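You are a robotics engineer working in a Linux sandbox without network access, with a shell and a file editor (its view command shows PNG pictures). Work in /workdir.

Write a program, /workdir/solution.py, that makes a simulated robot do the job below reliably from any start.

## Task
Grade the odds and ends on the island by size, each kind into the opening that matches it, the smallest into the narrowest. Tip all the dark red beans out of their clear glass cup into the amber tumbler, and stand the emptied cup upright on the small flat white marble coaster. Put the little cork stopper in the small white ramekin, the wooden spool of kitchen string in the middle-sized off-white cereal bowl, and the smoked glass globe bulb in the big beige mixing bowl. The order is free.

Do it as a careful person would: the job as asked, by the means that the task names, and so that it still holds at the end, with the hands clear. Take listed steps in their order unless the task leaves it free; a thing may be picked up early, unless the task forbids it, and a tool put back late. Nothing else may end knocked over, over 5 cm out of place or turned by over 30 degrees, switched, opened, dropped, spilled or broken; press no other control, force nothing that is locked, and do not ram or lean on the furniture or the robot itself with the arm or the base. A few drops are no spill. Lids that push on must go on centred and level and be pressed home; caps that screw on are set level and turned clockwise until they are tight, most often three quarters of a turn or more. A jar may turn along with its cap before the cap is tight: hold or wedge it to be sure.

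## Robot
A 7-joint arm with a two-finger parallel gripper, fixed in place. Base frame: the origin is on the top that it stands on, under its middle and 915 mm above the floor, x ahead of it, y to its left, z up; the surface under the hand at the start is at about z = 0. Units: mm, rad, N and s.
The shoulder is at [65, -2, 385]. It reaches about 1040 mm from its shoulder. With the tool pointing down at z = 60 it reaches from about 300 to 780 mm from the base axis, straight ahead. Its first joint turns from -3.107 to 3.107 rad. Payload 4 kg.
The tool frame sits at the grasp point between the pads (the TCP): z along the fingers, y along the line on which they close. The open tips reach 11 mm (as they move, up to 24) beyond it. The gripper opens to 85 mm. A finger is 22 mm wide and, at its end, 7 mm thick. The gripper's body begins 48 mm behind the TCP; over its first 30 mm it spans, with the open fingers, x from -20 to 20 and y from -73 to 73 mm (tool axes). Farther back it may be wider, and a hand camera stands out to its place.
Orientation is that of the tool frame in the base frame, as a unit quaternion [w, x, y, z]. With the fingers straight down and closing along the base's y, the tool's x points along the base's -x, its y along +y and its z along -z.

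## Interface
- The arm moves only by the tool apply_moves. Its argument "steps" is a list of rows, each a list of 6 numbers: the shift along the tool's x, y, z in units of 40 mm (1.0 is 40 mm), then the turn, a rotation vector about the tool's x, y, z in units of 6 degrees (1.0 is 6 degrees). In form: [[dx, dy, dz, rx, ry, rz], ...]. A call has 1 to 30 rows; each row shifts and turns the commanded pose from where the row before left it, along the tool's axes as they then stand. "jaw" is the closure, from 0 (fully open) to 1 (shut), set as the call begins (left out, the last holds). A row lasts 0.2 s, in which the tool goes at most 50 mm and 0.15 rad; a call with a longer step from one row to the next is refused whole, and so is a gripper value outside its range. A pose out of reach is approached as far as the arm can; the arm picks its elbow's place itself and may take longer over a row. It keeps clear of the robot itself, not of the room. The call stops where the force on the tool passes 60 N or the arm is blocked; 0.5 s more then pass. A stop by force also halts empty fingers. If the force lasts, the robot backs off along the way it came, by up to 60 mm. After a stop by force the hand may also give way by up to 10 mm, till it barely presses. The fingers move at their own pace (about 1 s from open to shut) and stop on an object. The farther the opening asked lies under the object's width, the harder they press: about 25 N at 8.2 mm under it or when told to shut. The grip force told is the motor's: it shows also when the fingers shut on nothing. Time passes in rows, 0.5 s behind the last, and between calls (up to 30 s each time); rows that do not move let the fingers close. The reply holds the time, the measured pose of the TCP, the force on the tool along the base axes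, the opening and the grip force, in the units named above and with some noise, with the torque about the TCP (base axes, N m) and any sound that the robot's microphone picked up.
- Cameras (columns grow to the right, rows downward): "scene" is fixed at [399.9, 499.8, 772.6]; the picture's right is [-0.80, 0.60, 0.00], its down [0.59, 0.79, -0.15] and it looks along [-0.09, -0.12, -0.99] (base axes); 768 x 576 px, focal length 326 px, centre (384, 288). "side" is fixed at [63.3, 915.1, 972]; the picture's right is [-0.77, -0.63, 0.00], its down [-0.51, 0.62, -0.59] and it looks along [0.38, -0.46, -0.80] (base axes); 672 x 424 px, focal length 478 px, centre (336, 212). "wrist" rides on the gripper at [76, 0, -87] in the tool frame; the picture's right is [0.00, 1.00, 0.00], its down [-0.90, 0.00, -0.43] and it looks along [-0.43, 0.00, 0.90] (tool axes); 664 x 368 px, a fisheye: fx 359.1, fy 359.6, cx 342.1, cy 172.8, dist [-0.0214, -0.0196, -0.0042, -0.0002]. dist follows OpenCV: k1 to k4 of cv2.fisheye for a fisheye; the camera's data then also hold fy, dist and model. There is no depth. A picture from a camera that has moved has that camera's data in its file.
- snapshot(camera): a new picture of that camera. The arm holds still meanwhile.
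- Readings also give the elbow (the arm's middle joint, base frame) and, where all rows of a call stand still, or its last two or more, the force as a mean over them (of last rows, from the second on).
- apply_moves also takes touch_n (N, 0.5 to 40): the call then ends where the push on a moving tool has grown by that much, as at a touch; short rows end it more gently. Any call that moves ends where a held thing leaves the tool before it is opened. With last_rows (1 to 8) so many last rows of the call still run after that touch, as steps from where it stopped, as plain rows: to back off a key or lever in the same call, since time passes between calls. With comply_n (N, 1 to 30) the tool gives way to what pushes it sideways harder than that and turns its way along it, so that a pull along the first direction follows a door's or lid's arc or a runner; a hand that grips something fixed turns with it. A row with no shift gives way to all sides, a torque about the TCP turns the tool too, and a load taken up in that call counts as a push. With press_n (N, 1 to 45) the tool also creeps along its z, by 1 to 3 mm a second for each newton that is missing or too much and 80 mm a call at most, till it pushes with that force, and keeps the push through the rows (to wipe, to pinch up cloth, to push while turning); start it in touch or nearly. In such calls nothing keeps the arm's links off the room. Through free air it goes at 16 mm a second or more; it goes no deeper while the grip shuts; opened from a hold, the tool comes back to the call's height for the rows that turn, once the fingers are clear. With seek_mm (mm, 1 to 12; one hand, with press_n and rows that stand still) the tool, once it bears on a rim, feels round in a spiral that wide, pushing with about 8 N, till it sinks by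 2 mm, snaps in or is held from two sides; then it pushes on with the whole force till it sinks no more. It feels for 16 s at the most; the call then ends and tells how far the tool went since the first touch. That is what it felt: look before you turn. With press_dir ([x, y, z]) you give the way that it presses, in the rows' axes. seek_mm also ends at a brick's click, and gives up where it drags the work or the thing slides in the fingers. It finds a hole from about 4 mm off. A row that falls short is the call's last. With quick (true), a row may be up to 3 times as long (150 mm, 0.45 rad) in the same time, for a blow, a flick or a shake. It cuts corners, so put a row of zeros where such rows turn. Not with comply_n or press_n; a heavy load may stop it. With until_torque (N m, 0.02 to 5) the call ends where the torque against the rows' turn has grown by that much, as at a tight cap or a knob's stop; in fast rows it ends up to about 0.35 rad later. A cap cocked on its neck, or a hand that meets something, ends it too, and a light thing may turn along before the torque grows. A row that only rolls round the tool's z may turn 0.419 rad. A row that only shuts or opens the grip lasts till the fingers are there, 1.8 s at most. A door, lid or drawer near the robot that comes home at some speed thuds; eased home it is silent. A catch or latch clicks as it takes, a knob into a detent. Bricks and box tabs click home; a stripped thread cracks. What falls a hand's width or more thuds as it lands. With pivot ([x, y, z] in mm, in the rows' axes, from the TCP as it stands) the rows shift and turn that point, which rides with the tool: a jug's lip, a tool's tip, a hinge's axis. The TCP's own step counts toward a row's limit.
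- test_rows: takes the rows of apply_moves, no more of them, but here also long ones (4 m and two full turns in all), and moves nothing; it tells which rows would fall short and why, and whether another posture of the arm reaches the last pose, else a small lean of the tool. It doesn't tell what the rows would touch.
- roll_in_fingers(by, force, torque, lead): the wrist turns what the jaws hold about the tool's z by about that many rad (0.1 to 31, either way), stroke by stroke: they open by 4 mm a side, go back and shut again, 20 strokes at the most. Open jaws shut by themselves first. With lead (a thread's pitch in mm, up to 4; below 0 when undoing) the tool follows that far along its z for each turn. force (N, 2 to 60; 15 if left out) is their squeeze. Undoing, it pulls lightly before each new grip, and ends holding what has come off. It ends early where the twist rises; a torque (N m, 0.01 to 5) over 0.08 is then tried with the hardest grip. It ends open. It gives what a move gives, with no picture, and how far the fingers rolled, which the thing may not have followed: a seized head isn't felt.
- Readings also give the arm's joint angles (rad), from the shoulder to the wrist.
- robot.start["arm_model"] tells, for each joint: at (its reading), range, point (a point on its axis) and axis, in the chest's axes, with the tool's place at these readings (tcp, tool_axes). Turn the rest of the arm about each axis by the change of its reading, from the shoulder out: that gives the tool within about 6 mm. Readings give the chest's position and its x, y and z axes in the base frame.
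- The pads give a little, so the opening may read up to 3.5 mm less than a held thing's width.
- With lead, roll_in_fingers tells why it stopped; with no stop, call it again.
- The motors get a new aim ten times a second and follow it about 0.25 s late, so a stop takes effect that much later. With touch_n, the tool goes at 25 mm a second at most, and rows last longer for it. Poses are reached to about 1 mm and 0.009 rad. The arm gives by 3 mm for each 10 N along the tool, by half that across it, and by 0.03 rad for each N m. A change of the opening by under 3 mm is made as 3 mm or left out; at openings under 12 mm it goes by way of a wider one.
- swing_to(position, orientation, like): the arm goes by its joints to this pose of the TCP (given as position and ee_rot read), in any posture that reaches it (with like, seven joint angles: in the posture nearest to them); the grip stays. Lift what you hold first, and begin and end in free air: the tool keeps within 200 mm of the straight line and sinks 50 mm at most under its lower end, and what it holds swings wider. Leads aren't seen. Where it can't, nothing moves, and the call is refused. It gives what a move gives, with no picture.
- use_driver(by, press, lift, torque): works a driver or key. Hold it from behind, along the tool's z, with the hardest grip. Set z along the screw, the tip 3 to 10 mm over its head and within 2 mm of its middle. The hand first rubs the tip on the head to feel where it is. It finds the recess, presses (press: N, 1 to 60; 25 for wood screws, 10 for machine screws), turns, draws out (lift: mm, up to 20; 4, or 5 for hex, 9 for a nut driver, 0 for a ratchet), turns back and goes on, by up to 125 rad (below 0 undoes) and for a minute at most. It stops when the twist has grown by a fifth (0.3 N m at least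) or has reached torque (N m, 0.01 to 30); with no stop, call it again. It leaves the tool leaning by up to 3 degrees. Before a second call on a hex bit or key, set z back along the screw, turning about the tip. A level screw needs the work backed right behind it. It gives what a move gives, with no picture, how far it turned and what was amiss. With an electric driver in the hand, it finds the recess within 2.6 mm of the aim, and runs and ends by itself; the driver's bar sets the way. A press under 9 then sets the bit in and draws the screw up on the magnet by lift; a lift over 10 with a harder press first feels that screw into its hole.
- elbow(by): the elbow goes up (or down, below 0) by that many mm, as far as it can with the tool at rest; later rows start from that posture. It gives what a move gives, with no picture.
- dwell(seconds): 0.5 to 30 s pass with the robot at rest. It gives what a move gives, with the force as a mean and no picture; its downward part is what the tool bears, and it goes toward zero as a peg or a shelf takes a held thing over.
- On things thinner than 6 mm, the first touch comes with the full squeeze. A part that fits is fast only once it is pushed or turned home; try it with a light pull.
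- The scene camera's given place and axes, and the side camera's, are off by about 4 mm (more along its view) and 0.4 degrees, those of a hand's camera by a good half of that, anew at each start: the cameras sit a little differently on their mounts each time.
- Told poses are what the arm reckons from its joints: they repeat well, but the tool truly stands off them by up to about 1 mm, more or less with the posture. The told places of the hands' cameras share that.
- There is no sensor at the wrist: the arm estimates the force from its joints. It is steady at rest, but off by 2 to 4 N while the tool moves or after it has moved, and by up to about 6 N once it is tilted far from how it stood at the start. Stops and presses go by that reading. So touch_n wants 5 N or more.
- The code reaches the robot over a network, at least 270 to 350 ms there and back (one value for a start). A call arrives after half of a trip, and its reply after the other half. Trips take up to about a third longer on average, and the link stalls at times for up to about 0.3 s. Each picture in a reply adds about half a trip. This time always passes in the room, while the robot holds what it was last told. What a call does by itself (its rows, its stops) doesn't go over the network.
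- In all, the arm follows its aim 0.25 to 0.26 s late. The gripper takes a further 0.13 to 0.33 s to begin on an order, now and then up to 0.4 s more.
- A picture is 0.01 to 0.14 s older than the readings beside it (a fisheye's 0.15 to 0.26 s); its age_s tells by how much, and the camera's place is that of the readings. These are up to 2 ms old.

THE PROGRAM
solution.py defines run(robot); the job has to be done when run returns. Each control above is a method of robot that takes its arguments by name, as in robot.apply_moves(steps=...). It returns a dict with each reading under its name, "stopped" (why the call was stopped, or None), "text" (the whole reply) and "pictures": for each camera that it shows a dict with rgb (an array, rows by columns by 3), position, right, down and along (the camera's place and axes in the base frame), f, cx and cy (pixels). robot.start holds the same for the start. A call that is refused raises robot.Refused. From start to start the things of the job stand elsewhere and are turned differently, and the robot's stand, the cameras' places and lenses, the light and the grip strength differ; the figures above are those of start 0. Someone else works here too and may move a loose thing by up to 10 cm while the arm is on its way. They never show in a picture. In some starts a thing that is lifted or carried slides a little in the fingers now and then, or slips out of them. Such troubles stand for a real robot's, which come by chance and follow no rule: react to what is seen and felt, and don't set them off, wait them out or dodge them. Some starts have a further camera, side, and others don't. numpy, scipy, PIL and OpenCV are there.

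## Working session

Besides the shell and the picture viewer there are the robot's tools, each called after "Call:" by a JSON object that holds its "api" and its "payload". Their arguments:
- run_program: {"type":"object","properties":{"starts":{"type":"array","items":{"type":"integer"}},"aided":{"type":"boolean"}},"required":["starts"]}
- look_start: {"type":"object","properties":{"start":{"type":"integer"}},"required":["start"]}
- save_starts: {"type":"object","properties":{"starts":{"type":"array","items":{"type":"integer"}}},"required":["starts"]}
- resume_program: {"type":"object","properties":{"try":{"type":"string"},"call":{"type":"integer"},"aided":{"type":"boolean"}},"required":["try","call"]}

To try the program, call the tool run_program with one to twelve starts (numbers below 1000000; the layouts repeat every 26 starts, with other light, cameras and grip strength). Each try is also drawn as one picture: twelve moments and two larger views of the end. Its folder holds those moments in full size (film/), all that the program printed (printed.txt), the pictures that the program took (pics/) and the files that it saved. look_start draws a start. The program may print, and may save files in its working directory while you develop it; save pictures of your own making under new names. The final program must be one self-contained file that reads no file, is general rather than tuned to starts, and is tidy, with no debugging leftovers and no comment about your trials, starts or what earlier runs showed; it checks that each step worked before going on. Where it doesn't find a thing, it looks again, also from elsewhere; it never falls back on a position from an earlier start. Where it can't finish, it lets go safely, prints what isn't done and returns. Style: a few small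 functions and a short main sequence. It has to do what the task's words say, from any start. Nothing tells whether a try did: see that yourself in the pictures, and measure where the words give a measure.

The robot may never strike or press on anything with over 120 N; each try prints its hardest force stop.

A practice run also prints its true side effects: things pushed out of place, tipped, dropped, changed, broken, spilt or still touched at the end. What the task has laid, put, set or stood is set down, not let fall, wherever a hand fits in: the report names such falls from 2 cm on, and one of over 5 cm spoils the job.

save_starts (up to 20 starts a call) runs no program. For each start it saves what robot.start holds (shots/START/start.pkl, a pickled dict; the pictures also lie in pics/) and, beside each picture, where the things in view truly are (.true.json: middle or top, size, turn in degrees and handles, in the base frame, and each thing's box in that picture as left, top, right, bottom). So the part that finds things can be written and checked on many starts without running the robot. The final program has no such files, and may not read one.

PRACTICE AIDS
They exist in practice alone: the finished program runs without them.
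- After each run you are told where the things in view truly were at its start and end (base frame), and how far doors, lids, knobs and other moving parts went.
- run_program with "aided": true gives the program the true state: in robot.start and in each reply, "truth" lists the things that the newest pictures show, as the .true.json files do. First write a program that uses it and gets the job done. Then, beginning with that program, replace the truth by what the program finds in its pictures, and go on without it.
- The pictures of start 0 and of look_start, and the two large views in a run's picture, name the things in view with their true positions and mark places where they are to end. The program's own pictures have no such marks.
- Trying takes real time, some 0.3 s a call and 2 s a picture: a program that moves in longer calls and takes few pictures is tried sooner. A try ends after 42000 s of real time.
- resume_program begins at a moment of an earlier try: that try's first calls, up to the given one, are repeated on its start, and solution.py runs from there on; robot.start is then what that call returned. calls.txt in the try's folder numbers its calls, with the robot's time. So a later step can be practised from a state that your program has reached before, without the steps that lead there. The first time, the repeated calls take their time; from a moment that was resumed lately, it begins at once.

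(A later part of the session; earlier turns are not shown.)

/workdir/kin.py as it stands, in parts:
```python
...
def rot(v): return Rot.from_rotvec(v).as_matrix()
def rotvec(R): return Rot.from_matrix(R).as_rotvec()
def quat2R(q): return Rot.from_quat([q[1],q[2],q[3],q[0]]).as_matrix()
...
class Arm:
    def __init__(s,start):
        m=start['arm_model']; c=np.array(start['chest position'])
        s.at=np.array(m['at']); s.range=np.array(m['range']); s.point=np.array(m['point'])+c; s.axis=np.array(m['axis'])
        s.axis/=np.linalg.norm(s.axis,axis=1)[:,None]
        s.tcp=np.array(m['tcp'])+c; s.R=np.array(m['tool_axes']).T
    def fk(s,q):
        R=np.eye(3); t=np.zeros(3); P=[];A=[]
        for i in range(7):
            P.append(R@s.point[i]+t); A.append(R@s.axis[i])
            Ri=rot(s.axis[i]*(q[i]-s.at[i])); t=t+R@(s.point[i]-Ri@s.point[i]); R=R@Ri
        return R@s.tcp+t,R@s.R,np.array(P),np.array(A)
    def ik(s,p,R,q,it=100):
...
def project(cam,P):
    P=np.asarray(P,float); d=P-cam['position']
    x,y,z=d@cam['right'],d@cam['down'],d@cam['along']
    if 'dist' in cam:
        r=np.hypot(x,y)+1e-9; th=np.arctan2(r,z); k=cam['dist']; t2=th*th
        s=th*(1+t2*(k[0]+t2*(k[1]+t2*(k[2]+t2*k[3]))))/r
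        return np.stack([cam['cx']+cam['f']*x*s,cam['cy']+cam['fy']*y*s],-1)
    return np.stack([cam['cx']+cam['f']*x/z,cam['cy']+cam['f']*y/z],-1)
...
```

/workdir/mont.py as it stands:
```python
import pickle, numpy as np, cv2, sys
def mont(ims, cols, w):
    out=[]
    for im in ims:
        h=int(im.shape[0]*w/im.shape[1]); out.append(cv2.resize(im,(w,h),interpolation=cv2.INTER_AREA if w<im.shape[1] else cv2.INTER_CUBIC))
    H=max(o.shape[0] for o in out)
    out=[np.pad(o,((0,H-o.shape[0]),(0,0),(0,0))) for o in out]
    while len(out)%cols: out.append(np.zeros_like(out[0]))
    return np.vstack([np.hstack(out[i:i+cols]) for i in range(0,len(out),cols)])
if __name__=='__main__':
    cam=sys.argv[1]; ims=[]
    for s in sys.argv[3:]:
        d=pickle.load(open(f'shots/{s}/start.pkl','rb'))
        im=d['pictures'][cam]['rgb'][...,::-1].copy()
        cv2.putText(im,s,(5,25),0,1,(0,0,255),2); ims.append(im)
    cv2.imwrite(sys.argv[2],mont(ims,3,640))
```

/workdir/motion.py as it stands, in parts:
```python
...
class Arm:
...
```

View /workdir/v/a.png

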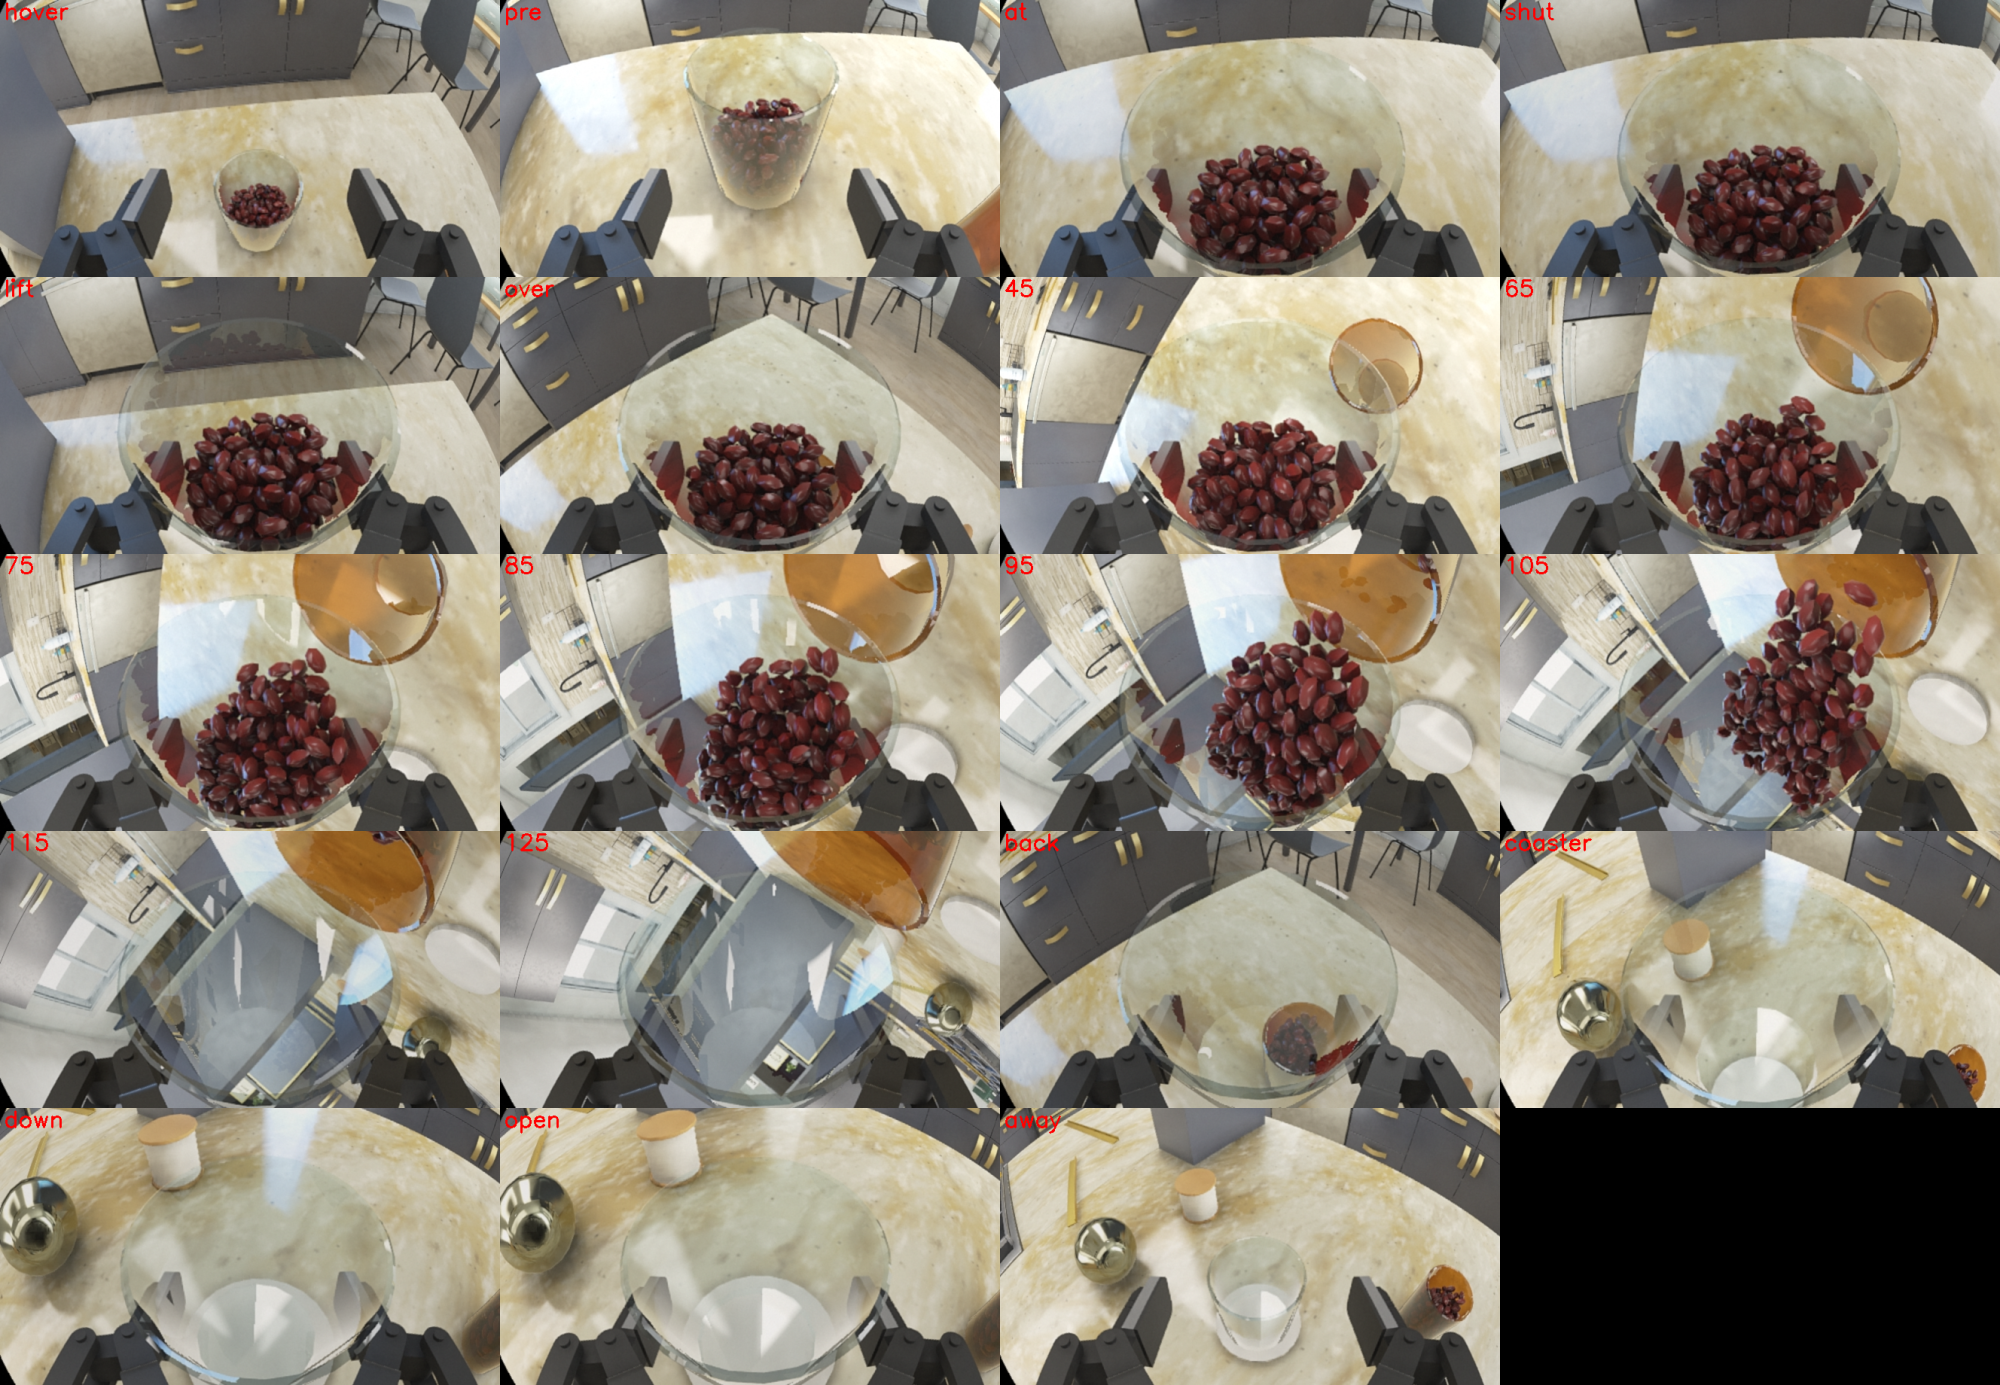

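```bash
cd /workdir; ls runs/005_start1/film; python3 -c "
import pickle,cv2,numpy as np
from mont import mont
from kin import project
S=pickle.load(open('runs/005_start1/shots.pkl','rb'))
ims=[]
for n,c,r in S:
    if c!='wrist':
        p=r['pictures'][c]; u=np.int32(project(p,[770,396,80])); im=np.pad(p['rgb'],((100,100),(100,100),(0,0)))
        ims.append(im[u[1]+10:u[1]+170,u[0]+10:u[0]+190,::-1])
cv2.imwrite('v/a.png',mont(ims,4,450))
"
```

```text
00_0s.png
01_12s.png
02_17s.png
03_29s.png
04_34s.png
05_46s.png
06_52s.png
07_63s.png
08_70s.png
09_84s.png
10_89s.png
11_90s.png
```

View /workdir/v/a.png

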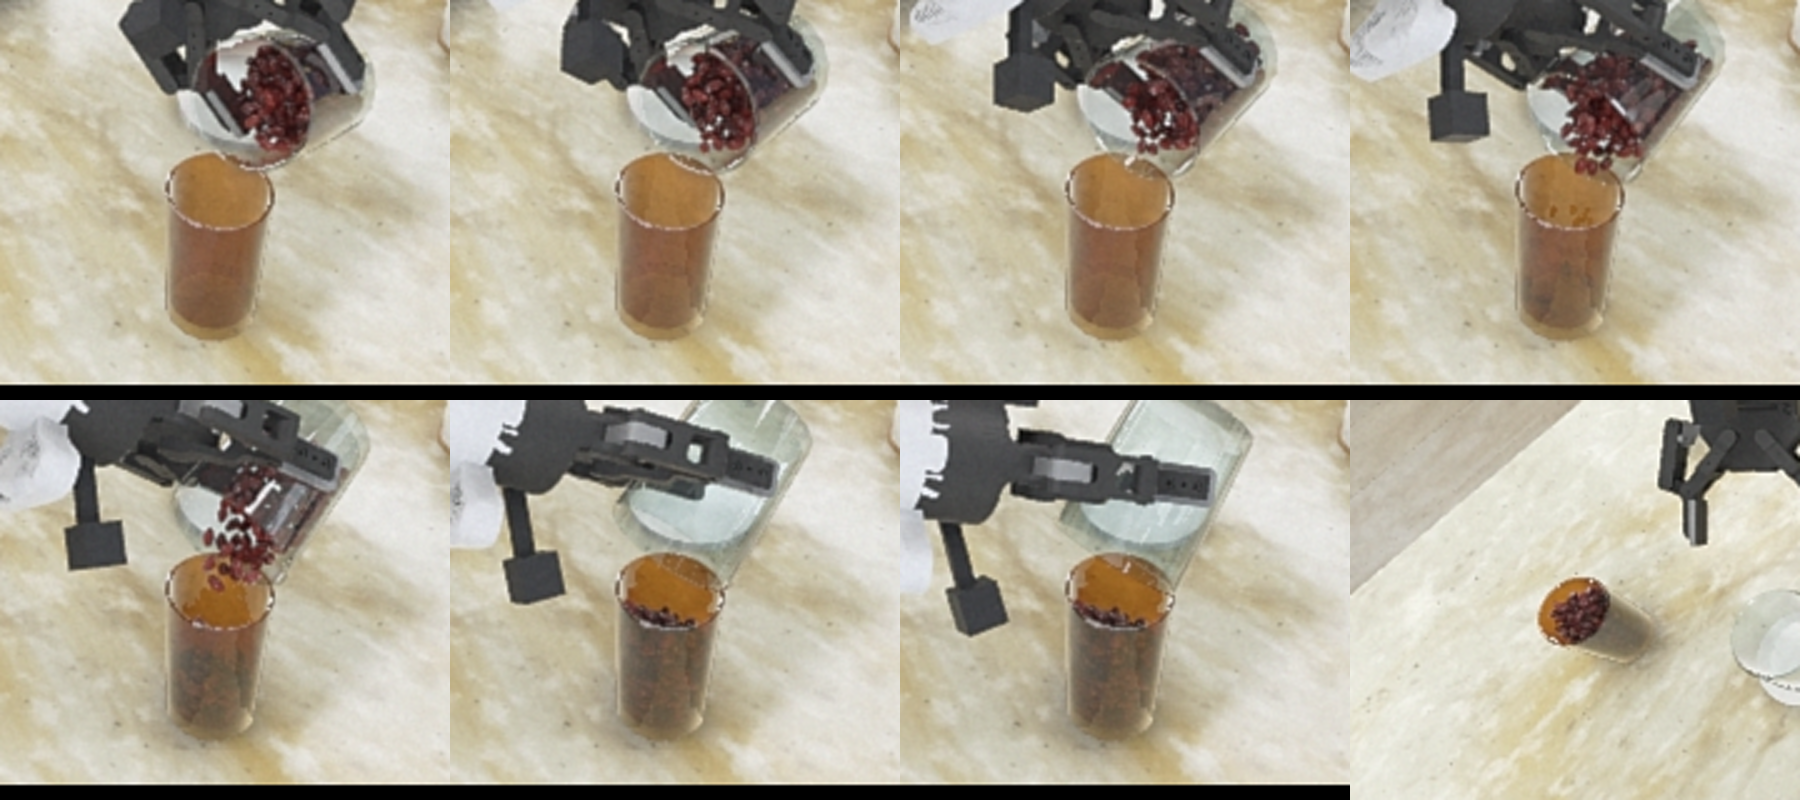

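View /workdir/runs/005_start1/film.png

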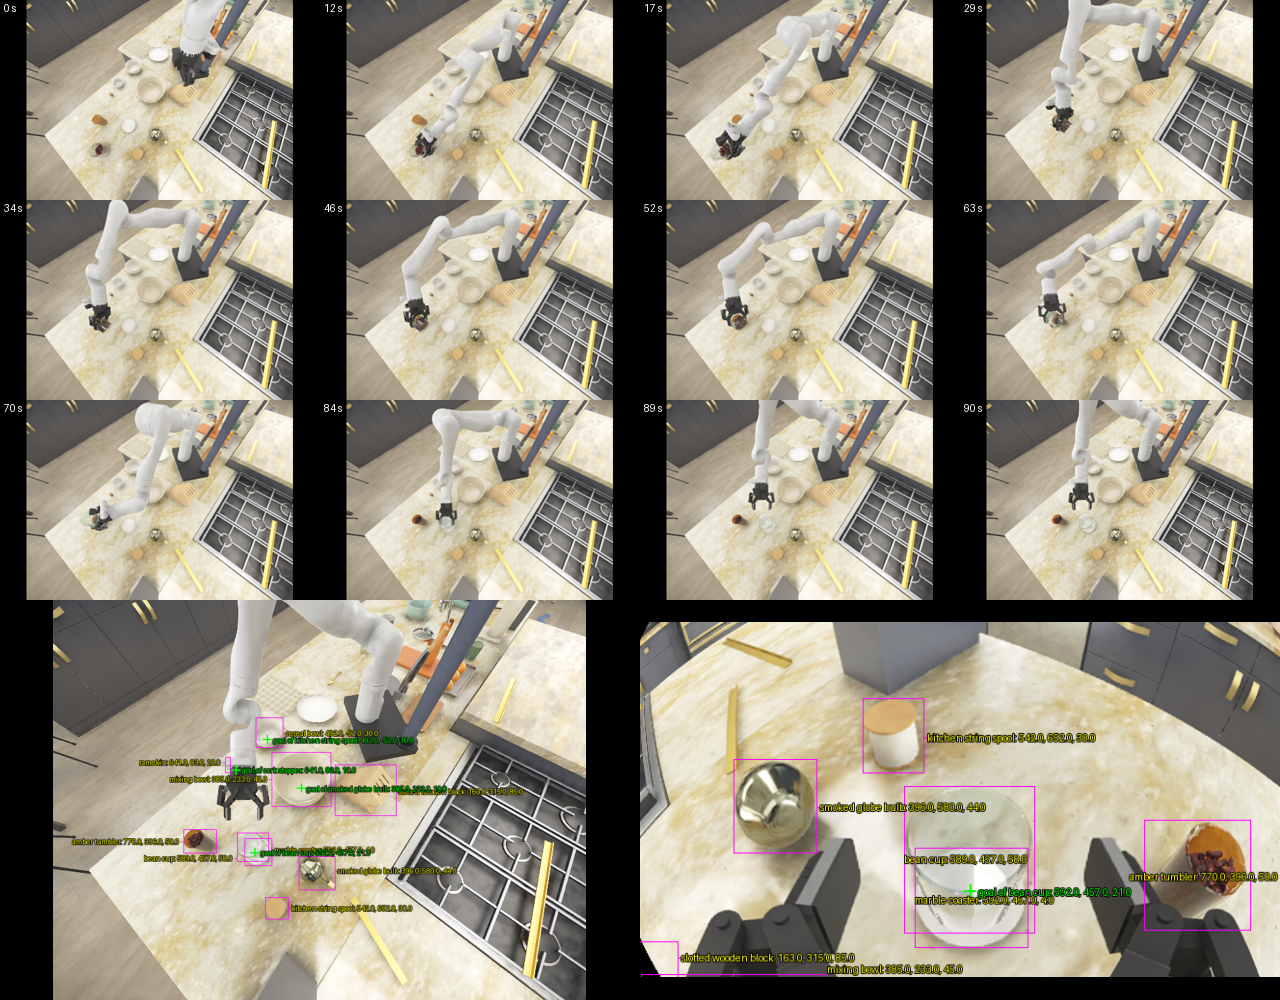

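```bash
cd /workdir; cat > t1.py <<'E'
import pickle,numpy as np,types
import kin
from motion import *
S=pickle.load(open('runs/005_start1/shots.pkl','rb'))
d=pickle.load(open('shots/1/start.pkl','rb')); A=kin.Arm(d)
R=[r for n,c,r in S if c=='wrist']; N=[n for n,c,r in S if c=='wrist']
np.set_printoptions(precision=2,suppress=True)
print(R[0].keys())
q=np.array(R[5]['joint angles'])
for i in range(6,14):
    p0,R0,_,_=A.fk(q); p1=np.array(R[i]['position']); R1=kin.quat2R(R[i]['ee_rot']); w=kin.rotvec(R0.T@R1)
    for k in np.linspace(0,1,20): q,e=A.ik(p0+(p1-p0)*k,R0@kin.rot(w*k),q)
    print(N[i],q,R[i]['joint angles'],R[i]['elbow'])
E
python3 t1.py; grep -n "" runs/005_start1/printed.txt | head -3
```

```text
dict_keys(['stopped', 'text', 'taken', 'truth', 'pictures'])
1:pitch 25 grasp 21.7 off -7 place 18.4 off 38 pour 14.4 side -45 off -30 [18, 19, 20, 20, 17, 13, 8, 5, -19]
2:hover 6.3 None  F [-1.5, 1.2, 0.8] open 85.2 0.1 [ 0.76  1.09  0.    1.35 -0.42 -0.46  0.29] []
3:pre 8.7 None [-0.4  0.4 -0.3][-0.    -0.002  0.003] F [-0.3, -0.6, 0.6] open 85.2 0.0 [ 0.75  1.36 -0.03  1.24 -0.34 -0.61  0.22] []Traceback (most recent call last):
  File "/workdir/t1.py", line 9, in <module>
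    q=np.array(R[5]['joint angles'])
               ~~~~^^^^^^^^^^^^^^^^
KeyError: 'joint angles'
```

```bash
cd /workdir; cat > t1.py <<'E'
import pickle,numpy as np,types,re
import kin
d=pickle.load(open('shots/1/start.pkl','rb')); A=kin.Arm(d)
Q=[np.array(re.findall(r'\[([^\]]*)\]',l)[-2].split(),float) for l in open('runs/005_start1/printed.txt').read().split('\n')[1:] if l]
np.set_printoptions(precision=2,suppress=True)
q=Q[5]
for i in range(6,14):
    p0,R0,_,_=A.fk(q); p1,R1,P,_=A.fk(Q[i]); w=kin.rotvec(R0.T@R1)
    for k in np.linspace(0,1,20): q,e=A.ik(p0+(p1-p0)*k,R0@kin.rot(w*k),q)
    print(q,Q[i],P[3])
E
python3 t1.py
```

```text
[ 0.41  1.05 -0.43  1.27 -1.83 -0.35  1.16] [ 0.41  1.05 -0.43  1.27 -1.83 -0.35  1.16] [395.7  139.44 596.36]
[ 0.14  1.27 -0.81  1.18 -2.05 -0.35  1.52] [ 0.13  1.28 -0.83  1.18 -2.01 -0.36  1.5 ] [459.14  44.63 509.84]
[ 0.02  1.39 -1.07  1.1  -2.18 -0.48  1.76] [ 0.02  1.4  -1.09  1.1  -2.14 -0.49  1.74] [473.6   -0.6  461.77]
[-0.04  1.5  -1.23  1.02 -2.28 -0.59  1.91] [-0.04  1.51 -1.26  1.02 -2.24 -0.6   1.89] [478.71 -26.65 416.31]
[-0.07  1.61 -1.39  0.91 -2.39 -0.71  2.05] [-0.07  1.62 -1.42  0.91 -2.35 -0.72  2.03] [478.6  -40.27 370.28]
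[-0.06  1.68 -1.5   0.76 -2.48 -0.85  2.15] [-0.06  1.69 -1.54  0.76 -2.44 -0.86  2.13] [476.91 -36.72 340.97]
[-0.03  1.75 -1.62  0.6  -2.59 -0.99  2.23] [-0.03  1.76 -1.66  0.6  -2.54 -1.    2.21] [473.71 -24.83 311.77]
[ 0.04  1.79 -1.71  0.36 -2.69 -1.19  2.28] [ 0.04  1.8  -1.76  0.36 -2.64 -1.19  2.27] [471.19   3.42 295.17]
```

```bash
cd /workdir; cat > motion.py <<'E'
import cv2
import numpy as np
from scipy.spatial.transform import Rotation

UP = np.array([0.0, 0.0, 1.0])
deg = np.radians


# ---------------------------------------------------------------- geometry

def turn(axis, angle):
    """Rotation matrices about one axis, for one angle or an array of them."""
    angle = np.asarray(angle, float)
    vectors = angle.reshape(-1, 1) * np.asarray(axis, float)
    return Rotation.from_rotvec(vectors).as_matrix().reshape(angle.shape + (3, 3))


def yaw(angle):
    return turn((0, 0, 1), angle)


def nod(angle):
    return turn((0, 1, 0), angle)


def roll(angle):
    return turn((1, 0, 0), angle)


def spin(axes):
    """Rotation vectors of rotation matrices."""
    return Rotation.from_matrix(axes.reshape(-1, 3, 3)).as_rotvec().reshape(axes.shape[:-1])


def heading(angle):
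    return np.stack([np.cos(angle), np.sin(angle), 0 * angle], -1)


def aim(bearing, pitch):
    """Tool axes with the fingers along a bearing, dipped by pitch, and the camera on top."""
    return yaw(bearing) @ nod(np.pi / 2 + np.asarray(pitch)) @ yaw(np.pi)


def frame(place=(0, 0, 0), axes=np.eye(3)):
    pose = np.zeros(np.broadcast_shapes(np.shape(place)[:-1], axes.shape[:-2]) + (4, 4))
    pose[..., :3, :3], pose[..., :3, 3], pose[..., 3, 3] = axes, place, 1
    return pose


def raised(pose, by):
    return frame(pose[..., :3, 3] + by * UP, pose[..., :3, :3])


def backed(pose, by):
    return pose @ frame((0, 0, -by))


def carried(pose, points):
    return points @ np.swapaxes(pose[..., :3, :3], -1, -2) + pose[..., None, :3, 3]


def tip_reach(opening):
    return 24 - 13 * (opening / 85) ** 3


def hand_balls(opening):
    """Balls (x, y, z, radius in the tool frame) that cover the hand and the wrist."""
    half, tip = opening / 2, tip_reach(opening)
    side = [(x, half + 3, z, 5) for x in (-7, 7) for z in (tip - 4, tip - 16, tip - 28)]
    side += [(0, half + 10, tip - 45, 14), (0, 0.45 * half + 42, -55, 14), (0, 55, -80, 16),
             (0, 0.4 * half + 14, -60, 19), (55, 28, -160, 22), (-43, 9, -93, 12), (-43, 9, -114, 12)]
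    middle = [(0, 0, -105, 38), (80, 0, -94, 23), (55, 0, -160, 22), (0, 0, -285, 48), (0, 0, -315, 52)]
    middle += [(0, 0, z, 41) for z in range(-135, -260, -30)]
    return np.array(side + [(x, -y, z, r) for x, y, z, r in side] + middle, float)


def gaps(points, radii, obstacles):
    """Least distance from balls to upright tubes (x, y, inner radius, outer radius, top)."""
    least = np.full(points.shape[:-2], 1000.0)
    for x, y, inner, outer, top in obstacles:
        out = np.hypot(points[..., 0] - x, points[..., 1] - y)
        across, above = np.maximum(out - outer, inner - out if inner else -outer), points[..., 2] - top
        away = np.hypot(np.maximum(across, 0), np.maximum(above, 0)) + np.minimum(np.maximum(across, above), 0)
        least = np.minimum(least, (away - radii).min(-1))
    return least


# ---------------------------------------------------------------- the arm

class Arm:
    """The robot's moves, with a model of its joints to try a move out before making it."""

    def __init__(self, robot):
        self.robot, self.state = robot, robot.start
        model = robot.start["arm_model"]
        points = np.array(model["point"])
        self.shoulder = np.array([*points[0][:2], points[1][2]]) + robot.start["chest position"]
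        self.upper = np.linalg.norm(points[3] - points[1])
        self.fore = np.linalg.norm(points[5] - points[3])
        self.hand = np.linalg.norm(model["tcp"] - points[5])
        self.limits = np.array(model["range"])

    @property
    def pose(self):
        w, x, y, z = self.state["ee_rot"]
        return frame(self.state["position"], Rotation.from_quat([x, y, z, w]).as_matrix())

    @property
    def angles(self):
        return np.array(self.state["joint angles"])

    def bearing(self, place):
        return np.arctan2(place[1] - self.shoulder[1], place[0] - self.shoulder[0])

    def posture(self, pose):
        """Elbow-up joint angles for tool poses."""
        x, y, z = np.moveaxis(pose[..., :3, 3] - self.hand * pose[..., :3, 2] - self.shoulder, -1, 0)
        cosine = (x * x + y * y + z * z - self.upper ** 2 - self.fore ** 2) / (2 * self.upper * self.fore)
        base, bend = np.arctan2(y, x), np.arccos(np.clip(cosine, -1, 0.999))
        lean = np.arctan2(np.hypot(x, y), z) - np.arctan2(np.sin(bend), self.upper / self.fore + np.cos(bend))
        wrist = np.swapaxes(yaw(base) @ nod(lean + bend), -1, -2) @ pose[..., :3, :3] @ yaw(np.pi)
        sign = np.where(wrist[..., 2, 0] > 0, -1, 1)
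        twist = -np.arctan2(sign * wrist[..., 1, 2], sign * wrist[..., 0, 2])
        flex = sign * np.arccos(np.clip(wrist[..., 2, 2], -1, 1))
        last = -np.arctan2(sign * wrist[..., 2, 1], -sign * wrist[..., 2, 0])
        return np.stack([base, lean, 0 * lean, bend, twist, flex, last], -1)

    def chain(self, angles):
        """The tool's pose, and each joint's place and axis."""
        lengths = (0, 0, self.upper, 0, self.fore, 0, self.hand)
        directions = np.array([UP, (0, 1, 0), -UP, (0, 1, 0), -UP, (0, 1, 0), -UP])
        place, axes, places, lines = np.zeros(angles.shape[:-1] + (3,)) + self.shoulder, np.eye(3), [], []
        for k, (length, direction) in enumerate(zip(lengths, directions)):
            axes = axes @ turn(direction, angles[..., k])
            places.append(place)
            lines.append(axes @ direction)
            place = place + length * axes[..., 2]
        return frame(place, axes @ yaw(np.pi)), np.stack(places, -2), np.stack(lines, -2)

    def follow(self, angles, paths):
        """The joint angles along paths (paths x steps x 4 x 4) when the joints move as little as they can."""
        trail, misses = [], []
        for goal in np.swapaxes(paths, 0, 1):
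            for _ in range(4):
                pose, places, lines = self.chain(angles)
                miss = np.c_[(goal - pose)[:, :3, 3] / 300, spin(goal[:, :3, :3] @ np.swapaxes(pose[:, :3, :3], 1, 2))]
                rates = np.concatenate([np.cross(lines, pose[:, None, :3, 3] - places) / 300, lines], -1)
                step = rates @ np.linalg.solve(np.swapaxes(rates, 1, 2) @ rates + 1e-3 * np.eye(6), miss[..., None])
                angles = angles + np.clip(step[..., 0], -0.4, 0.4)
            trail.append(angles)
            misses.append(300 * np.linalg.norm(miss, axis=1))
        return np.stack(trail, 1), np.max(misses, 0)

    def merit(self, paths, balls, obstacles, start=None):
        """A score for each path, roughly the room left round the arm in mm; below 0 it cannot be taken."""
        start = self.posture(paths[:, 0]) if start is None else np.tile(start, (len(paths), 1))
        trail, miss = self.follow(start, paths)
        places = self.chain(trail)[1]
        forearm = [places[..., 5, :] + k * (places[..., 3, :] - places[..., 5, :]) for k in np.linspace(0.2, 1, 5)]
        points = np.concatenate([carried(paths, balls[:, :3]), np.stack(forearm, -2)], -2)
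        radii = np.r_[balls[:, 3], [52] * len(forearm)]
        above_top = (points[..., 2] - radii)[..., radii > 10].min(-1)
        room = np.minimum(gaps(points, radii, obstacles), above_top).min(-1)
        slack = np.minimum(trail - self.limits[:, 0], self.limits[:, 1] - trail).min((1, 2))
        slack = np.minimum(slack, trail[..., 3].min(-1) - 0.15)
        off_column = np.linalg.norm((places[..., 5, :2] - self.shoulder[:2]), axis=-1).min(-1) - 130
        score = np.min([room, 10 + 0.25 * room, 150 * slack, 14 + 20 * slack, off_column], 0)
        return np.minimum(score, 22) - 10 * np.maximum(miss - 2, 0)

    def glide(self, poses, step=40.0, twist=0.12, **options):
        """Take the tool through poses in straight rows; False if it was stopped on the way."""
        rows, here = [], self.pose
        for goal in np.reshape(poses, (-1, 4, 4)):
            shift, rotation = (goal - here)[:3, 3], spin(here[:3, :3].T @ goal[:3, :3])
            count = int(np.ceil(max(np.linalg.norm(shift) / step, np.linalg.norm(rotation) / twist, 1e-6)))
            for k in range(count):
                axes = here[:3, :3] @ turn(rotation, k / count)
                rows.append(np.r_[shift @ axes / 40, np.degrees(rotation) / 6] / count)
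            here = goal
        for first in range(0, len(rows), 30):
            self.state = self.robot.apply_moves(steps=np.array(rows[first:first + 30]).tolist(), **options)
            if self.state["stopped"]:
                return False
        return True

    def arc(self, goal, height, count=12):
        """A way to the goal: up to a height, round the base, and down."""
        ends = [frame(axes=yaw(-self.bearing(pose[:3, 3]))) @ frame(-self.shoulder) @ pose for pose in (self.pose, goal)]
        share = np.linspace(0, 1, count)
        bearings = np.interp(share, (0, 1), (self.bearing(self.pose[:3, 3]), self.bearing(goal[:3, 3])))
        axes = ends[0][:3, :3] @ turn(spin(ends[0][:3, :3].T @ ends[1][:3, :3]), share)
        places = ends[0][:3, 3] + share[:, None] * (ends[1] - ends[0])[:3, 3]
        way = frame(self.shoulder) @ frame(axes=yaw(bearings)) @ frame(places, axes)
        way[:, 2, 3] = np.maximum(way[:, 2, 3], height)
        return np.concatenate([[(way[0] + self.pose) / 2], way, [(way[-1] + goal) / 2, goal]])

    def travel(self, goal, balls, obstacles, step=45.0):
        """Go to the goal on the lowest arc that keeps clear."""
        heights = np.arange(100, 460, 40)
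        ways = np.array([self.arc(goal, height) for height in heights])
        scores = self.merit(ways, balls, obstacles, self.angles)
        self.last = scores.round(1)
        way = ways[np.argmax(scores - 0.02 * heights)]
        kept, last = [], self.pose
        for k in range(1, len(way) - 2):
            far = np.linalg.norm((way[k] - last)[:3, 3]) > 60 or np.linalg.norm(spin(last[:3, :3].T @ way[k, :3, :3])) > 0.2
            if far or (k in (1, len(way) - 3) and abs((way[k] - (last if k == 1 else goal))[2, 3]) > 5):
                kept.append(last := way[k])
        return self.glide(kept + [goal], step=step)

    def lift_elbow(self):
        if abs(self.angles[2]) > 0.3:
            self.state = self.robot.elbow(by=300)

    def swing(self, pose):
        x, y, z, w = Rotation.from_matrix(pose[:3, :3]).as_quat().tolist()
        self.state = self.robot.swing_to(position=pose[:3, 3].tolist(), orientation=[w, x, y, z],
                                         like=self.posture(pose).tolist())

    def jaws(self, opening):
        self.state = self.robot.apply_moves(steps=[[0.0] * 6], jaw=float(np.clip(1 - opening / 85, 0, 1)))
        return self.state["opening"]
E
cat > plans.py <<'E'
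from motion import *
CUP,TUMBLER,COASTER,CORK,RAMEKIN,SPOOL,CEREAL,BULB,MIXING='bean cup','amber tumbler','marble coaster','cork stopper','ramekin','kitchen string spool','cereal bowl','smoked globe bulb','mixing bowl'
SIZES={CUP:(0,39,100),TUMBLER:(0,31,100),COASTER:(0,48,8),CORK:(0,13,34),RAMEKIN:(34,45,41),SPOOL:(0,30,60),CEREAL:(58,72,61),MIXING:(92,110,91),BULB:(0,46,90),'slotted wooden block':(0,105,170)}
FLOOR={RAMEKIN:6,CEREAL:7,MIXING:8,COASTER:8}
OPEN={CORK:46,SPOOL:85,BULB:44,CUP:85}
WIDTH={CORK:24,SPOOL:60,BULB:25,CUP:75}
def obst(W,skip=()): return [(*W[n][:2,3],*SIZES[n]) for n in W if n not in skip]
def load_balls(name,grip):
    if name==CUP: B=[(0,0,36,37),(0,0,65,38)]+[(30*np.cos(a),30*np.sin(a),z,9) for a in np.arange(8)*np.pi/4 for z in (8,92)]
    if name==CORK: B=[(0,0,10,10),(0,0,24,10)]
    if name==SPOOL: B=[(22*np.cos(a),22*np.sin(a),z,9) for a in np.arange(8)*np.pi/4 for z in (8,52)]
    if name==BULB: B=[(0,0,0,9),(-40,0,0,9)]+[(36*np.cos(a),36*np.sin(a),0,9) for a in np.arange(8)*np.pi/4]+[(0,0,-36,9)]
    B=np.array(B,float); return np.c_[carried(np.linalg.inv(grip),B[:,:3]),B[:,3]]
def pick_path(G): return np.stack([backed(G,d) for d in (130,90,45,0)]+[raised(G,60),raised(G,120)],-3)
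def place_path(P): return np.stack([raised(P,120),raised(P,60),P,backed(P,40),backed(P,80)],-3)
OFFS=deg(np.arange(-90,91,10))
BULB_TILT=deg(18)
def grips(name):
    """tool pose in the thing's frame, penalty"""
    if name==CORK: return [(backed(frame((0,0,23),aim(0,deg(p))),11),abs(p-75)/10) for p in (90,80,70,60,50,40)]
    if name==SPOOL: return [(frame((0,0,40),aim(0,deg(p))),abs(p-75)/10) for p in (90,80,70,60,50,40)]
    if name==BULB:
        out=[]
        for p in (-8,0,8,14):
            for r in range(-20,21,4):
                g=frame((-85,0,0),roll(deg(r))@aim(0,deg(90+p)))
                rest=frame((0,0,42),nod(-BULB_TILT))@g
                tips=carried(rest,np.array([(x,y,0) for x in (-11,11) for y in (-29,29)],float))
                depth=min((tips[:,2].min()-1.5)/-rest[2,2],10)
                if depth>2.5: out.append((backed(g,23-depth),(10-depth)+abs(p)/8))
        return out
def rests(arm,name,bowl,W,grip):
    c=W[bowl][:3,3]+FLOOR[bowl]*UP
    if name==BULB:
        offs=deg(np.arange(-150,151,15)); P=[];pen=[]
        unroll=roll(-np.arctan2(grip[1,2],-grip[2,2]))
        for t in (16,10,4):
            P.append(frame(c,yaw(arm.bearing(c)+offs))@frame((25,0,42),nod(-deg(t))@unroll)); pen.append(np.abs(offs)+(16-t)/3)
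        return np.concatenate(P),np.concatenate(pen)
    return frame(c,yaw(arm.bearing(c)+OFFS)),2*np.abs(OFFS)
def plan_place(arm,name,bowl,W,grip):
    P,pen=rests(arm,name,bowl,W,grip); P=P@grip
    m=arm.merit(place_path(P),hand_balls(OPEN[name]),obst(W,(name,)+((bowl,) if bowl==COASTER else ())))-pen
    return m.max(),P[m.argmax()]
def plan_pick(arm,name,W,grip):
    if name==BULB: G=(W[name]@grip)[None]; pen=0; ob=obst(W)
    else: G=frame(W[name][:3,3],yaw(arm.bearing(W[name][:3,3])+OFFS))@grip; pen=2*np.abs(OFFS); ob=obst(W,(name,))
    if name==BULB: ob=obst(W,(name,))
    m=arm.merit(pick_path(G),hand_balls(OPEN[name]),ob)-pen
    return m.max(),G[m.argmax()]
def plan_grade(arm,name,bowl,W):
    res=[]
    for g,pen in grips(name):
        a,G=plan_pick(arm,name,W,g)
        if a<-5: continue
        b,P=plan_place(arm,name,bowl,W,g)
        res.append((min(a,b)+.2*(a+b)-pen,g,G,a,b,pen))
    return max(res,key=lambda r:r[0])
def pour_path(tumbler,grip,side,toward,tilts,short=10,gap=5):
    tilts=np.asarray(tilts,float)
    axes=yaw(toward)@nod(tilts)@yaw(-side)
    rise=gap+np.maximum((31-short)/np.tan(np.maximum(tilts,.3)),-2)
    lip=np.array([*tumbler[:2],100])-short*heading(toward)+rise[:,None]*UP
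    return frame(lip-axes@(39*heading(side)+100*UP),axes)@grip
def plan_pour(arm,W,grip):
    tum=W[TUMBLER][:3,3]
    opts=[(s*side,arm.bearing(tum)+o+s*side,1.5*abs(o)+2*abs(side-deg(80))) for s in (1,-1) for side in deg([50,65,80,90]) for o in OFFS]
    paths=np.array([pour_path(tum,grip,s,t,deg([30,45,60,75,90,105,122])) for s,t,_ in opts])
    m=arm.merit(paths,hand_balls(75),obst(W,(CUP,)))
    L=load_balls(CUP,grip); m=np.minimum(m,gaps(carried(paths,L[:,:3]),L[:,3],obst(W,(CUP,TUMBLER))).min(-1))-np.array([o[2] for o in opts])
    return m.max(),opts[m.argmax()][:2]
GRIPS=[(15,45,1),(20,45,.5),(25,48,0),(30,48,0),(35,55,1),(40,60,2),(45,65,3),(50,70,4),(55,75,5)]
def plan_beans(arm,W):
    res=[]
    for p,h,pen in GRIPS:
        g=frame((-2,0,h),aim(0,deg(p)))
        a,G=plan_pick(arm,CUP,W,g); b,P=plan_place(arm,CUP,COASTER,W,g); c,o=plan_pour(arm,W,g)
        res.append((min(a,b,c)+.1*(a+b+c)-pen,g,G,a,b,c,p,np.degrees(o[0]),np.degrees(o[1]-o[0]-arm.bearing(W[TUMBLER][:3,3]))))
    return max(res,key=lambda r:r[0])
def from_truth(things,W):
    for t in things:
        n=t['name']; c=np.array(t['centre'],float)
        if n==BULB:
            b=deg(t['yaw']-7); W[n]=frame(c+21*heading(b)-2*UP,yaw(b)@nod(-BULB_TILT))
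        elif n in SIZES: W[n]=frame(c-t['size'][2]/2*UP)
    return W
if __name__=='__main__':
    import pickle,json,glob,time,types
    for s in range(26):
        d=pickle.load(open(f'shots/{s}/start.pkl','rb')); W={}
        for f in glob.glob(f'shots/{s}/pics/*.true.json'): from_truth(json.load(open(f))['things'],W)
        arm=Arm(types.SimpleNamespace(start=d)); t=time.time(); print(s,end=' ')
        for n,b in ((CORK,RAMEKIN),(SPOOL,CEREAL),(BULB,MIXING)):
            r=plan_grade(arm,n,b,W); print('|',np.round(r[3:]),end=''); W[n]=W[b]
        print('|',np.round(plan_beans(arm,W)[3:]),round(time.time()-t,1))
E
python3 plans.py
```

```text
0 | [20.  2.  0.]| [21.  6.  0.]| [15.  8.  1.]| [20.  7.  3. 30. 50. 20.] 0.9
1 | [20.  2.  0.]| [20.  4.  0.]| [15.  8.  1.]| [21. 21.  3. 30. 50. 30.] 1.0
2 | [14.  2.  0.]| [18.  6.  2.]| [16.  8.  1.]| [21. 20.  3. 30. 50. 20.] 1.0
3 | [20.  2.  0.]| [21.  6.  0.]| [15.  8.  1.]| [19. 22.  3. 30. 50. 10.] 1.0
4 | [13.  2.  0.]| [17.  6.  2.]| [17.  8.  2.]| [ 21.  22.   3.  30. -50. -10.] 0.9
5 | [18.  2.  2.]| [22.  6.  0.]| [14.  8.  1.]| [ 21.  22.   3.  30.  50. -30.] 1.0
6 | [21.  2.  0.]| [22.  6.  0.]| [13. 10.  2.]| [ 21.  21.   3.  30. -50. -10.] 1.1
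7 | [21.  2.  0.]| [21.  6.  0.]| [17.  8.  1.]| [ 21.  22.   3.  30. -50. -10.] 1.1
8 | [21.  2.  0.]| [21.  6.  0.]| [14. 10.  2.]| [21. 22.  3. 30. 50. 20.] 1.2
9 | [20.  2.  0.]| [17.  6.  2.]| [17.  8.  2.]| [ 21.  22.   3.  30. -50. -20.] 0.9
10 | [19.  2.  2.]| [22.  6.  0.]| [16.  8.  1.]| [21. 22.  3. 30. 50. 10.] 1.0
11 | [14.  2.  0.]| [20.  6.  0.]| [13. 10.  2.]| [ 20.  21.   3.  30. -50. -10.] 1.1
12 | [18.  2.  0.]| [19.  6.  2.]| [17.  8.  2.]| [14. 22. -3. 30. 65. 30.] 0.9
13 | [20.  2.  0.]| [22.  6.  0.]| [16.  8.  1.]| [ 21.  22.   3.  30. -50. -10.] 1.0
14 | [14.  2.  0.]| [18.  6.  0.]| [16. 10.  2.]| [ 20.  22.   3.  30.  50. -20.] 1.1
15 | [17.  2.  0.]| [22.  6.  2.]| [16.  8.  1.]| [ 19.  20.   3.  30. -50. -10.] 1.0
16 | [21.  2.  0.]| [20.  6.  0.]| [15.  8.  1.]| [ 20.  22.   3.  30. -50. -10.] 1.0
17 | [21.  2.  0.]| [22.  6.  0.]| [16.  8.  1.]| [21. 22.  2. 30. 50. 40.] 1.0
18 | [16.  2.  0.]| [12.  4.  0.]| [13. 10.  4.]| [21. 22.  2. 30. 50. 40.] 0.9
19 | [12.  2.  0.]| [21.  6.  0.]| [15.  8.  1.]| [ 15.  22.   3.  30. -50. -20.] 1.0
20 | [19.  2.  0.]| [22.  4.  0.]| [15.  8.  1.]| [22. 14.  3. 45. 50. 40.] 0.9
21 | [9. 2. 0.]| [22.  6.  0.]| [17.  8.  2.]| [17. 22.  3. 30. 50. 10.] 0.9
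22 | [20.  0.  0.]| [20.  6.  0.]| [17.  8.  2.]| [16. 18.  3. 20. 50. 40.] 0.9
23 | [15.  2.  2.]| [21.  4.  0.]| [17.  8.  2.]| [13. 22.  3. 30. 50. 30.] 0.9
24 | [19.  2.  0.]| [22.  6.  0.]| [16.  8.  1.]| [ 6. 22.  3. 45. 50. 40.] 1.0
25 | [21.  2.  0.]| [22.  6.  0.]| [12. 10.  2.]| [ 21.  22.   3.  30. -50. -10.] 1.1
```

```bash
cd /workdir; python3 - <<'E'
s=open('plans.py').read()
s=s.replace("np.maximum((31-short)/np.tan(np.maximum(tilts,.3)),-2)","np.maximum(45/np.tan(np.maximum(tilts,.3)),-2)")
s=s.replace("WIDTH={","RELEASE={CORK:36,SPOOL:74,BULB:44,CUP:85}\nWIDTH={")
s=s.replace("m=arm.merit(place_path(P),hand_balls(OPEN[name])","m=arm.merit(place_path(P),hand_balls(RELEASE[name])")
s=s.replace("RAMEKIN:(34,45,41)","RAMEKIN:(36,45,41)")
open('plans.py','w').write(s)
E
python3 plans.py | cut -d'|' -f1,5 | paste - - 
cat > solution.py <<'E'
import sys,os,pickle,time
sys.path.insert(0,'/workdir')
from plans import *
def run(robot):
    W=from_truth(robot.start['truth'],{})
    arm=Arm(robot); shots=[]; TT={t['name']:t for t in robot.start['truth']}
    def log(tag,goal=None):
        s=arm.state; e=''
        if goal is not None: e=str((arm.pose[:3,3]-goal[:3,3]).round(1))
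        known=('t','position','ee_rot','force','mean force','torque','opening','grip_force','joint angles','elbow','chest position','chest axes',"joints allow a turn about the tool's z of")
        print(tag,s['t'],e,'F',s['force'],'open',s['opening'],s['grip_force'],np.round(s['joint angles'],1),[l[:150] for l in s['text'].split('\n') if l.split(':')[0] not in known])
    def shot(n,cams=('wrist',),hold=None):
        for c in cams:
            r=robot.snapshot(camera=c); r['arm']=arm.state; shots.append((n,c,r))
            for t in r['truth']:
                if t['name'] in TT and t['name']!=hold and np.linalg.norm(np.subtract(t['centre'],TT[t['name']]['centre']))>3: print('   MOVED',n,TT[t['name']]['centre'],t)
                TT[t['name']]=t
            from_truth([t for t in r['truth'] if t['name']!=hold],W)
    def balls(name,g): return np.r_[hand_balls(WIDTH[name]),load_balls(name,g)]
    def pick(name,plan):
        for k in range(3):
            r=plan(); g,G=r[1:3]; c=W[name].copy(); print(name,np.round(r[3:],1))
            arm.travel(backed(G,150),hand_balls(85),obst(W)); arm.lift_elbow(); log('hover',backed(G,150)); shot(name+' hover')
            if np.abs(W[name]-c).max()>3: continue
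            arm.glide(backed(G,65),step=30,jaw=1-OPEN[name]/85); log('pre'); shot(name+' pre')
            if np.abs(W[name]-c).max()>3: arm.glide(backed(G,150)); continue
            arm.glide(G,step=12); log('at',G); shot(name+' at')
            if np.abs(W[name]-c).max()>3: arm.glide(backed(G,150)); continue
            arm.jaws(WIDTH[name]-13); log('shut',G); shot(name+' shut')
            arm.glide(raised(G,130),step=20); log('lift',raised(G,130)); shot(name+' lift',hold=name)
            return g
    def place(name,bowl,g):
        for k in range(3):
            m,P=plan_place(arm,name,bowl,W,g); c=W[bowl].copy()
            arm.travel(raised(P,120),balls(name,g),obst(W,(name,)),step=35); arm.lift_elbow(); log('over',raised(P,120)); shot(name+' over',hold=name)
            if np.abs(W[bowl]-c).max()>3: continue
            arm.glide(raised(P,12),step=20); log('down'); shot(name+' down',hold=name)
            arm.glide(raised(P,-8),step=1.5,touch_n=5); log('touch',P)
            arm.jaws(RELEASE[name]); log('open',P); shot(name+' open')
            arm.glide([backed(arm.pose,50),backed(arm.pose,130)],step=20); log('away'); shot(name+' away',('wrist','scene'))
            return
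    try:
        b=np.mean([arm.bearing(W[n][:3,3]) for n in W if 'block' not in n])
        arm.swing(frame(arm.shoulder*[1,1,0]+520*heading(b)+380*UP,aim(b,deg(60)))); log('home')
        for db,r,z,p in ((-.5,430,380,75),(0,430,380,75),(.5,430,380,75),(.35,700,330,50),(-.3,700,330,50)):
            arm.travel(frame(arm.shoulder*[1,1,0]+r*heading(b+db)+z*UP,aim(b+db,deg(p))),hand_balls(85),obst(W)); log('survey'); shot('survey')
        shot('survey',[c for c in robot.start['pictures'] if c!='wrist'])
        for name,bowl in ((BULB,MIXING),(SPOOL,CEREAL),(CORK,RAMEKIN)):
            g=pick(name,lambda:plan_grade(arm,name,bowl,W)); place(name,bowl,g)
        g=pick(CUP,lambda:plan_beans(arm,W))
        m,(side,to)=plan_pour(arm,W,g)
        path=lambda t:pour_path(W[TUMBLER][:3,3],g,side,to,deg(t))
        up=path([0.])[0]; up[2,3]=g[2,3]+135
        arm.travel(up,balls(CUP,g),obst(W,(CUP,)),step=35); arm.lift_elbow(); log('up',up); shot('up',hold=CUP)
        arm.glide(path([30,45]),step=15,twist=.07); log('45'); shot('45',hold=CUP)
        arm.glide(path([55,65,75]),step=12,twist=.04); log('75'); shot('75',hold=CUP)
        for t0 in range(75,120,15):
            pp=path(np.arange(t0+.5,t0+15.1,.5)); arm.glide(pp); log(t0+15,pp[-1]); shot(str(t0+15),hold=CUP)
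        arm.glide([raised(pp[-1],20),*raised(path([90,60,30]),30),up]); log('back'); shot('back',hold=CUP)
        place(CUP,COASTER,g)
    finally:
        pickle.dump(shots,open('shots.pkl','wb'))
E
```

```text
0 | [ 21.  15.  13.  35. -50. -30.] 1.0	1 | [21. 21. 13. 30. 50. 30.] 1.0
2 | [21. 20. 13. 30. 50. 20.] 1.0	3 | [19. 22. 13. 30. 50. 10.] 1.0
4 | [ 21.  22.  13.  30. -50. -10.] 0.9	5 | [ 19.  21.  13.  25.  50. -30.] 0.9
6 | [ 21.  21.  13.  30. -50. -10.] 1.1	7 | [ 21.  22.  13.  30. -50. -10.] 1.1
8 | [21. 22. 13. 30. 50. 30.] 1.1	9 | [ 21.  22.  13.  30. -50. -20.] 0.9
10 | [21. 22. 13. 30. 50. 10.] 1.0	11 | [20. 21. 13. 30. 50. 10.] 1.1
12 | [ 14.  21.  13.  25. -80. -10.] 0.9	13 | [ 21.  22.  13.  30. -50. -10.] 1.0
14 | [ 20.  22.  12.  30.  65. -40.] 1.1	15 | [17. 20. 14. 25. 50. -0.] 0.9
16 | [20. 22. 13. 30. 50. 10.] 0.9	17 | [19. 21. 13. 25. 80.  0.] 0.9
18 | [ 18.  21.  13.  25. -80.   0.] 0.8	19 | [ 14.  21.  13.  25. -50. -10.] 0.9
20 | [22. 14. 11. 45. 50. 40.] 0.8	21 | [17. 21. 14. 25. 50.  0.] 0.8
22 | [21. 22. 12. 30. 65. 30.] 0.8	23 | [13. 22. 13. 30. 50. 30.] 0.8
24 | [ 6. 22. 11. 45. 50. 40.] 0.9	25 | [ 21.  22.  13.  30. -50. -10.] 0.9
```

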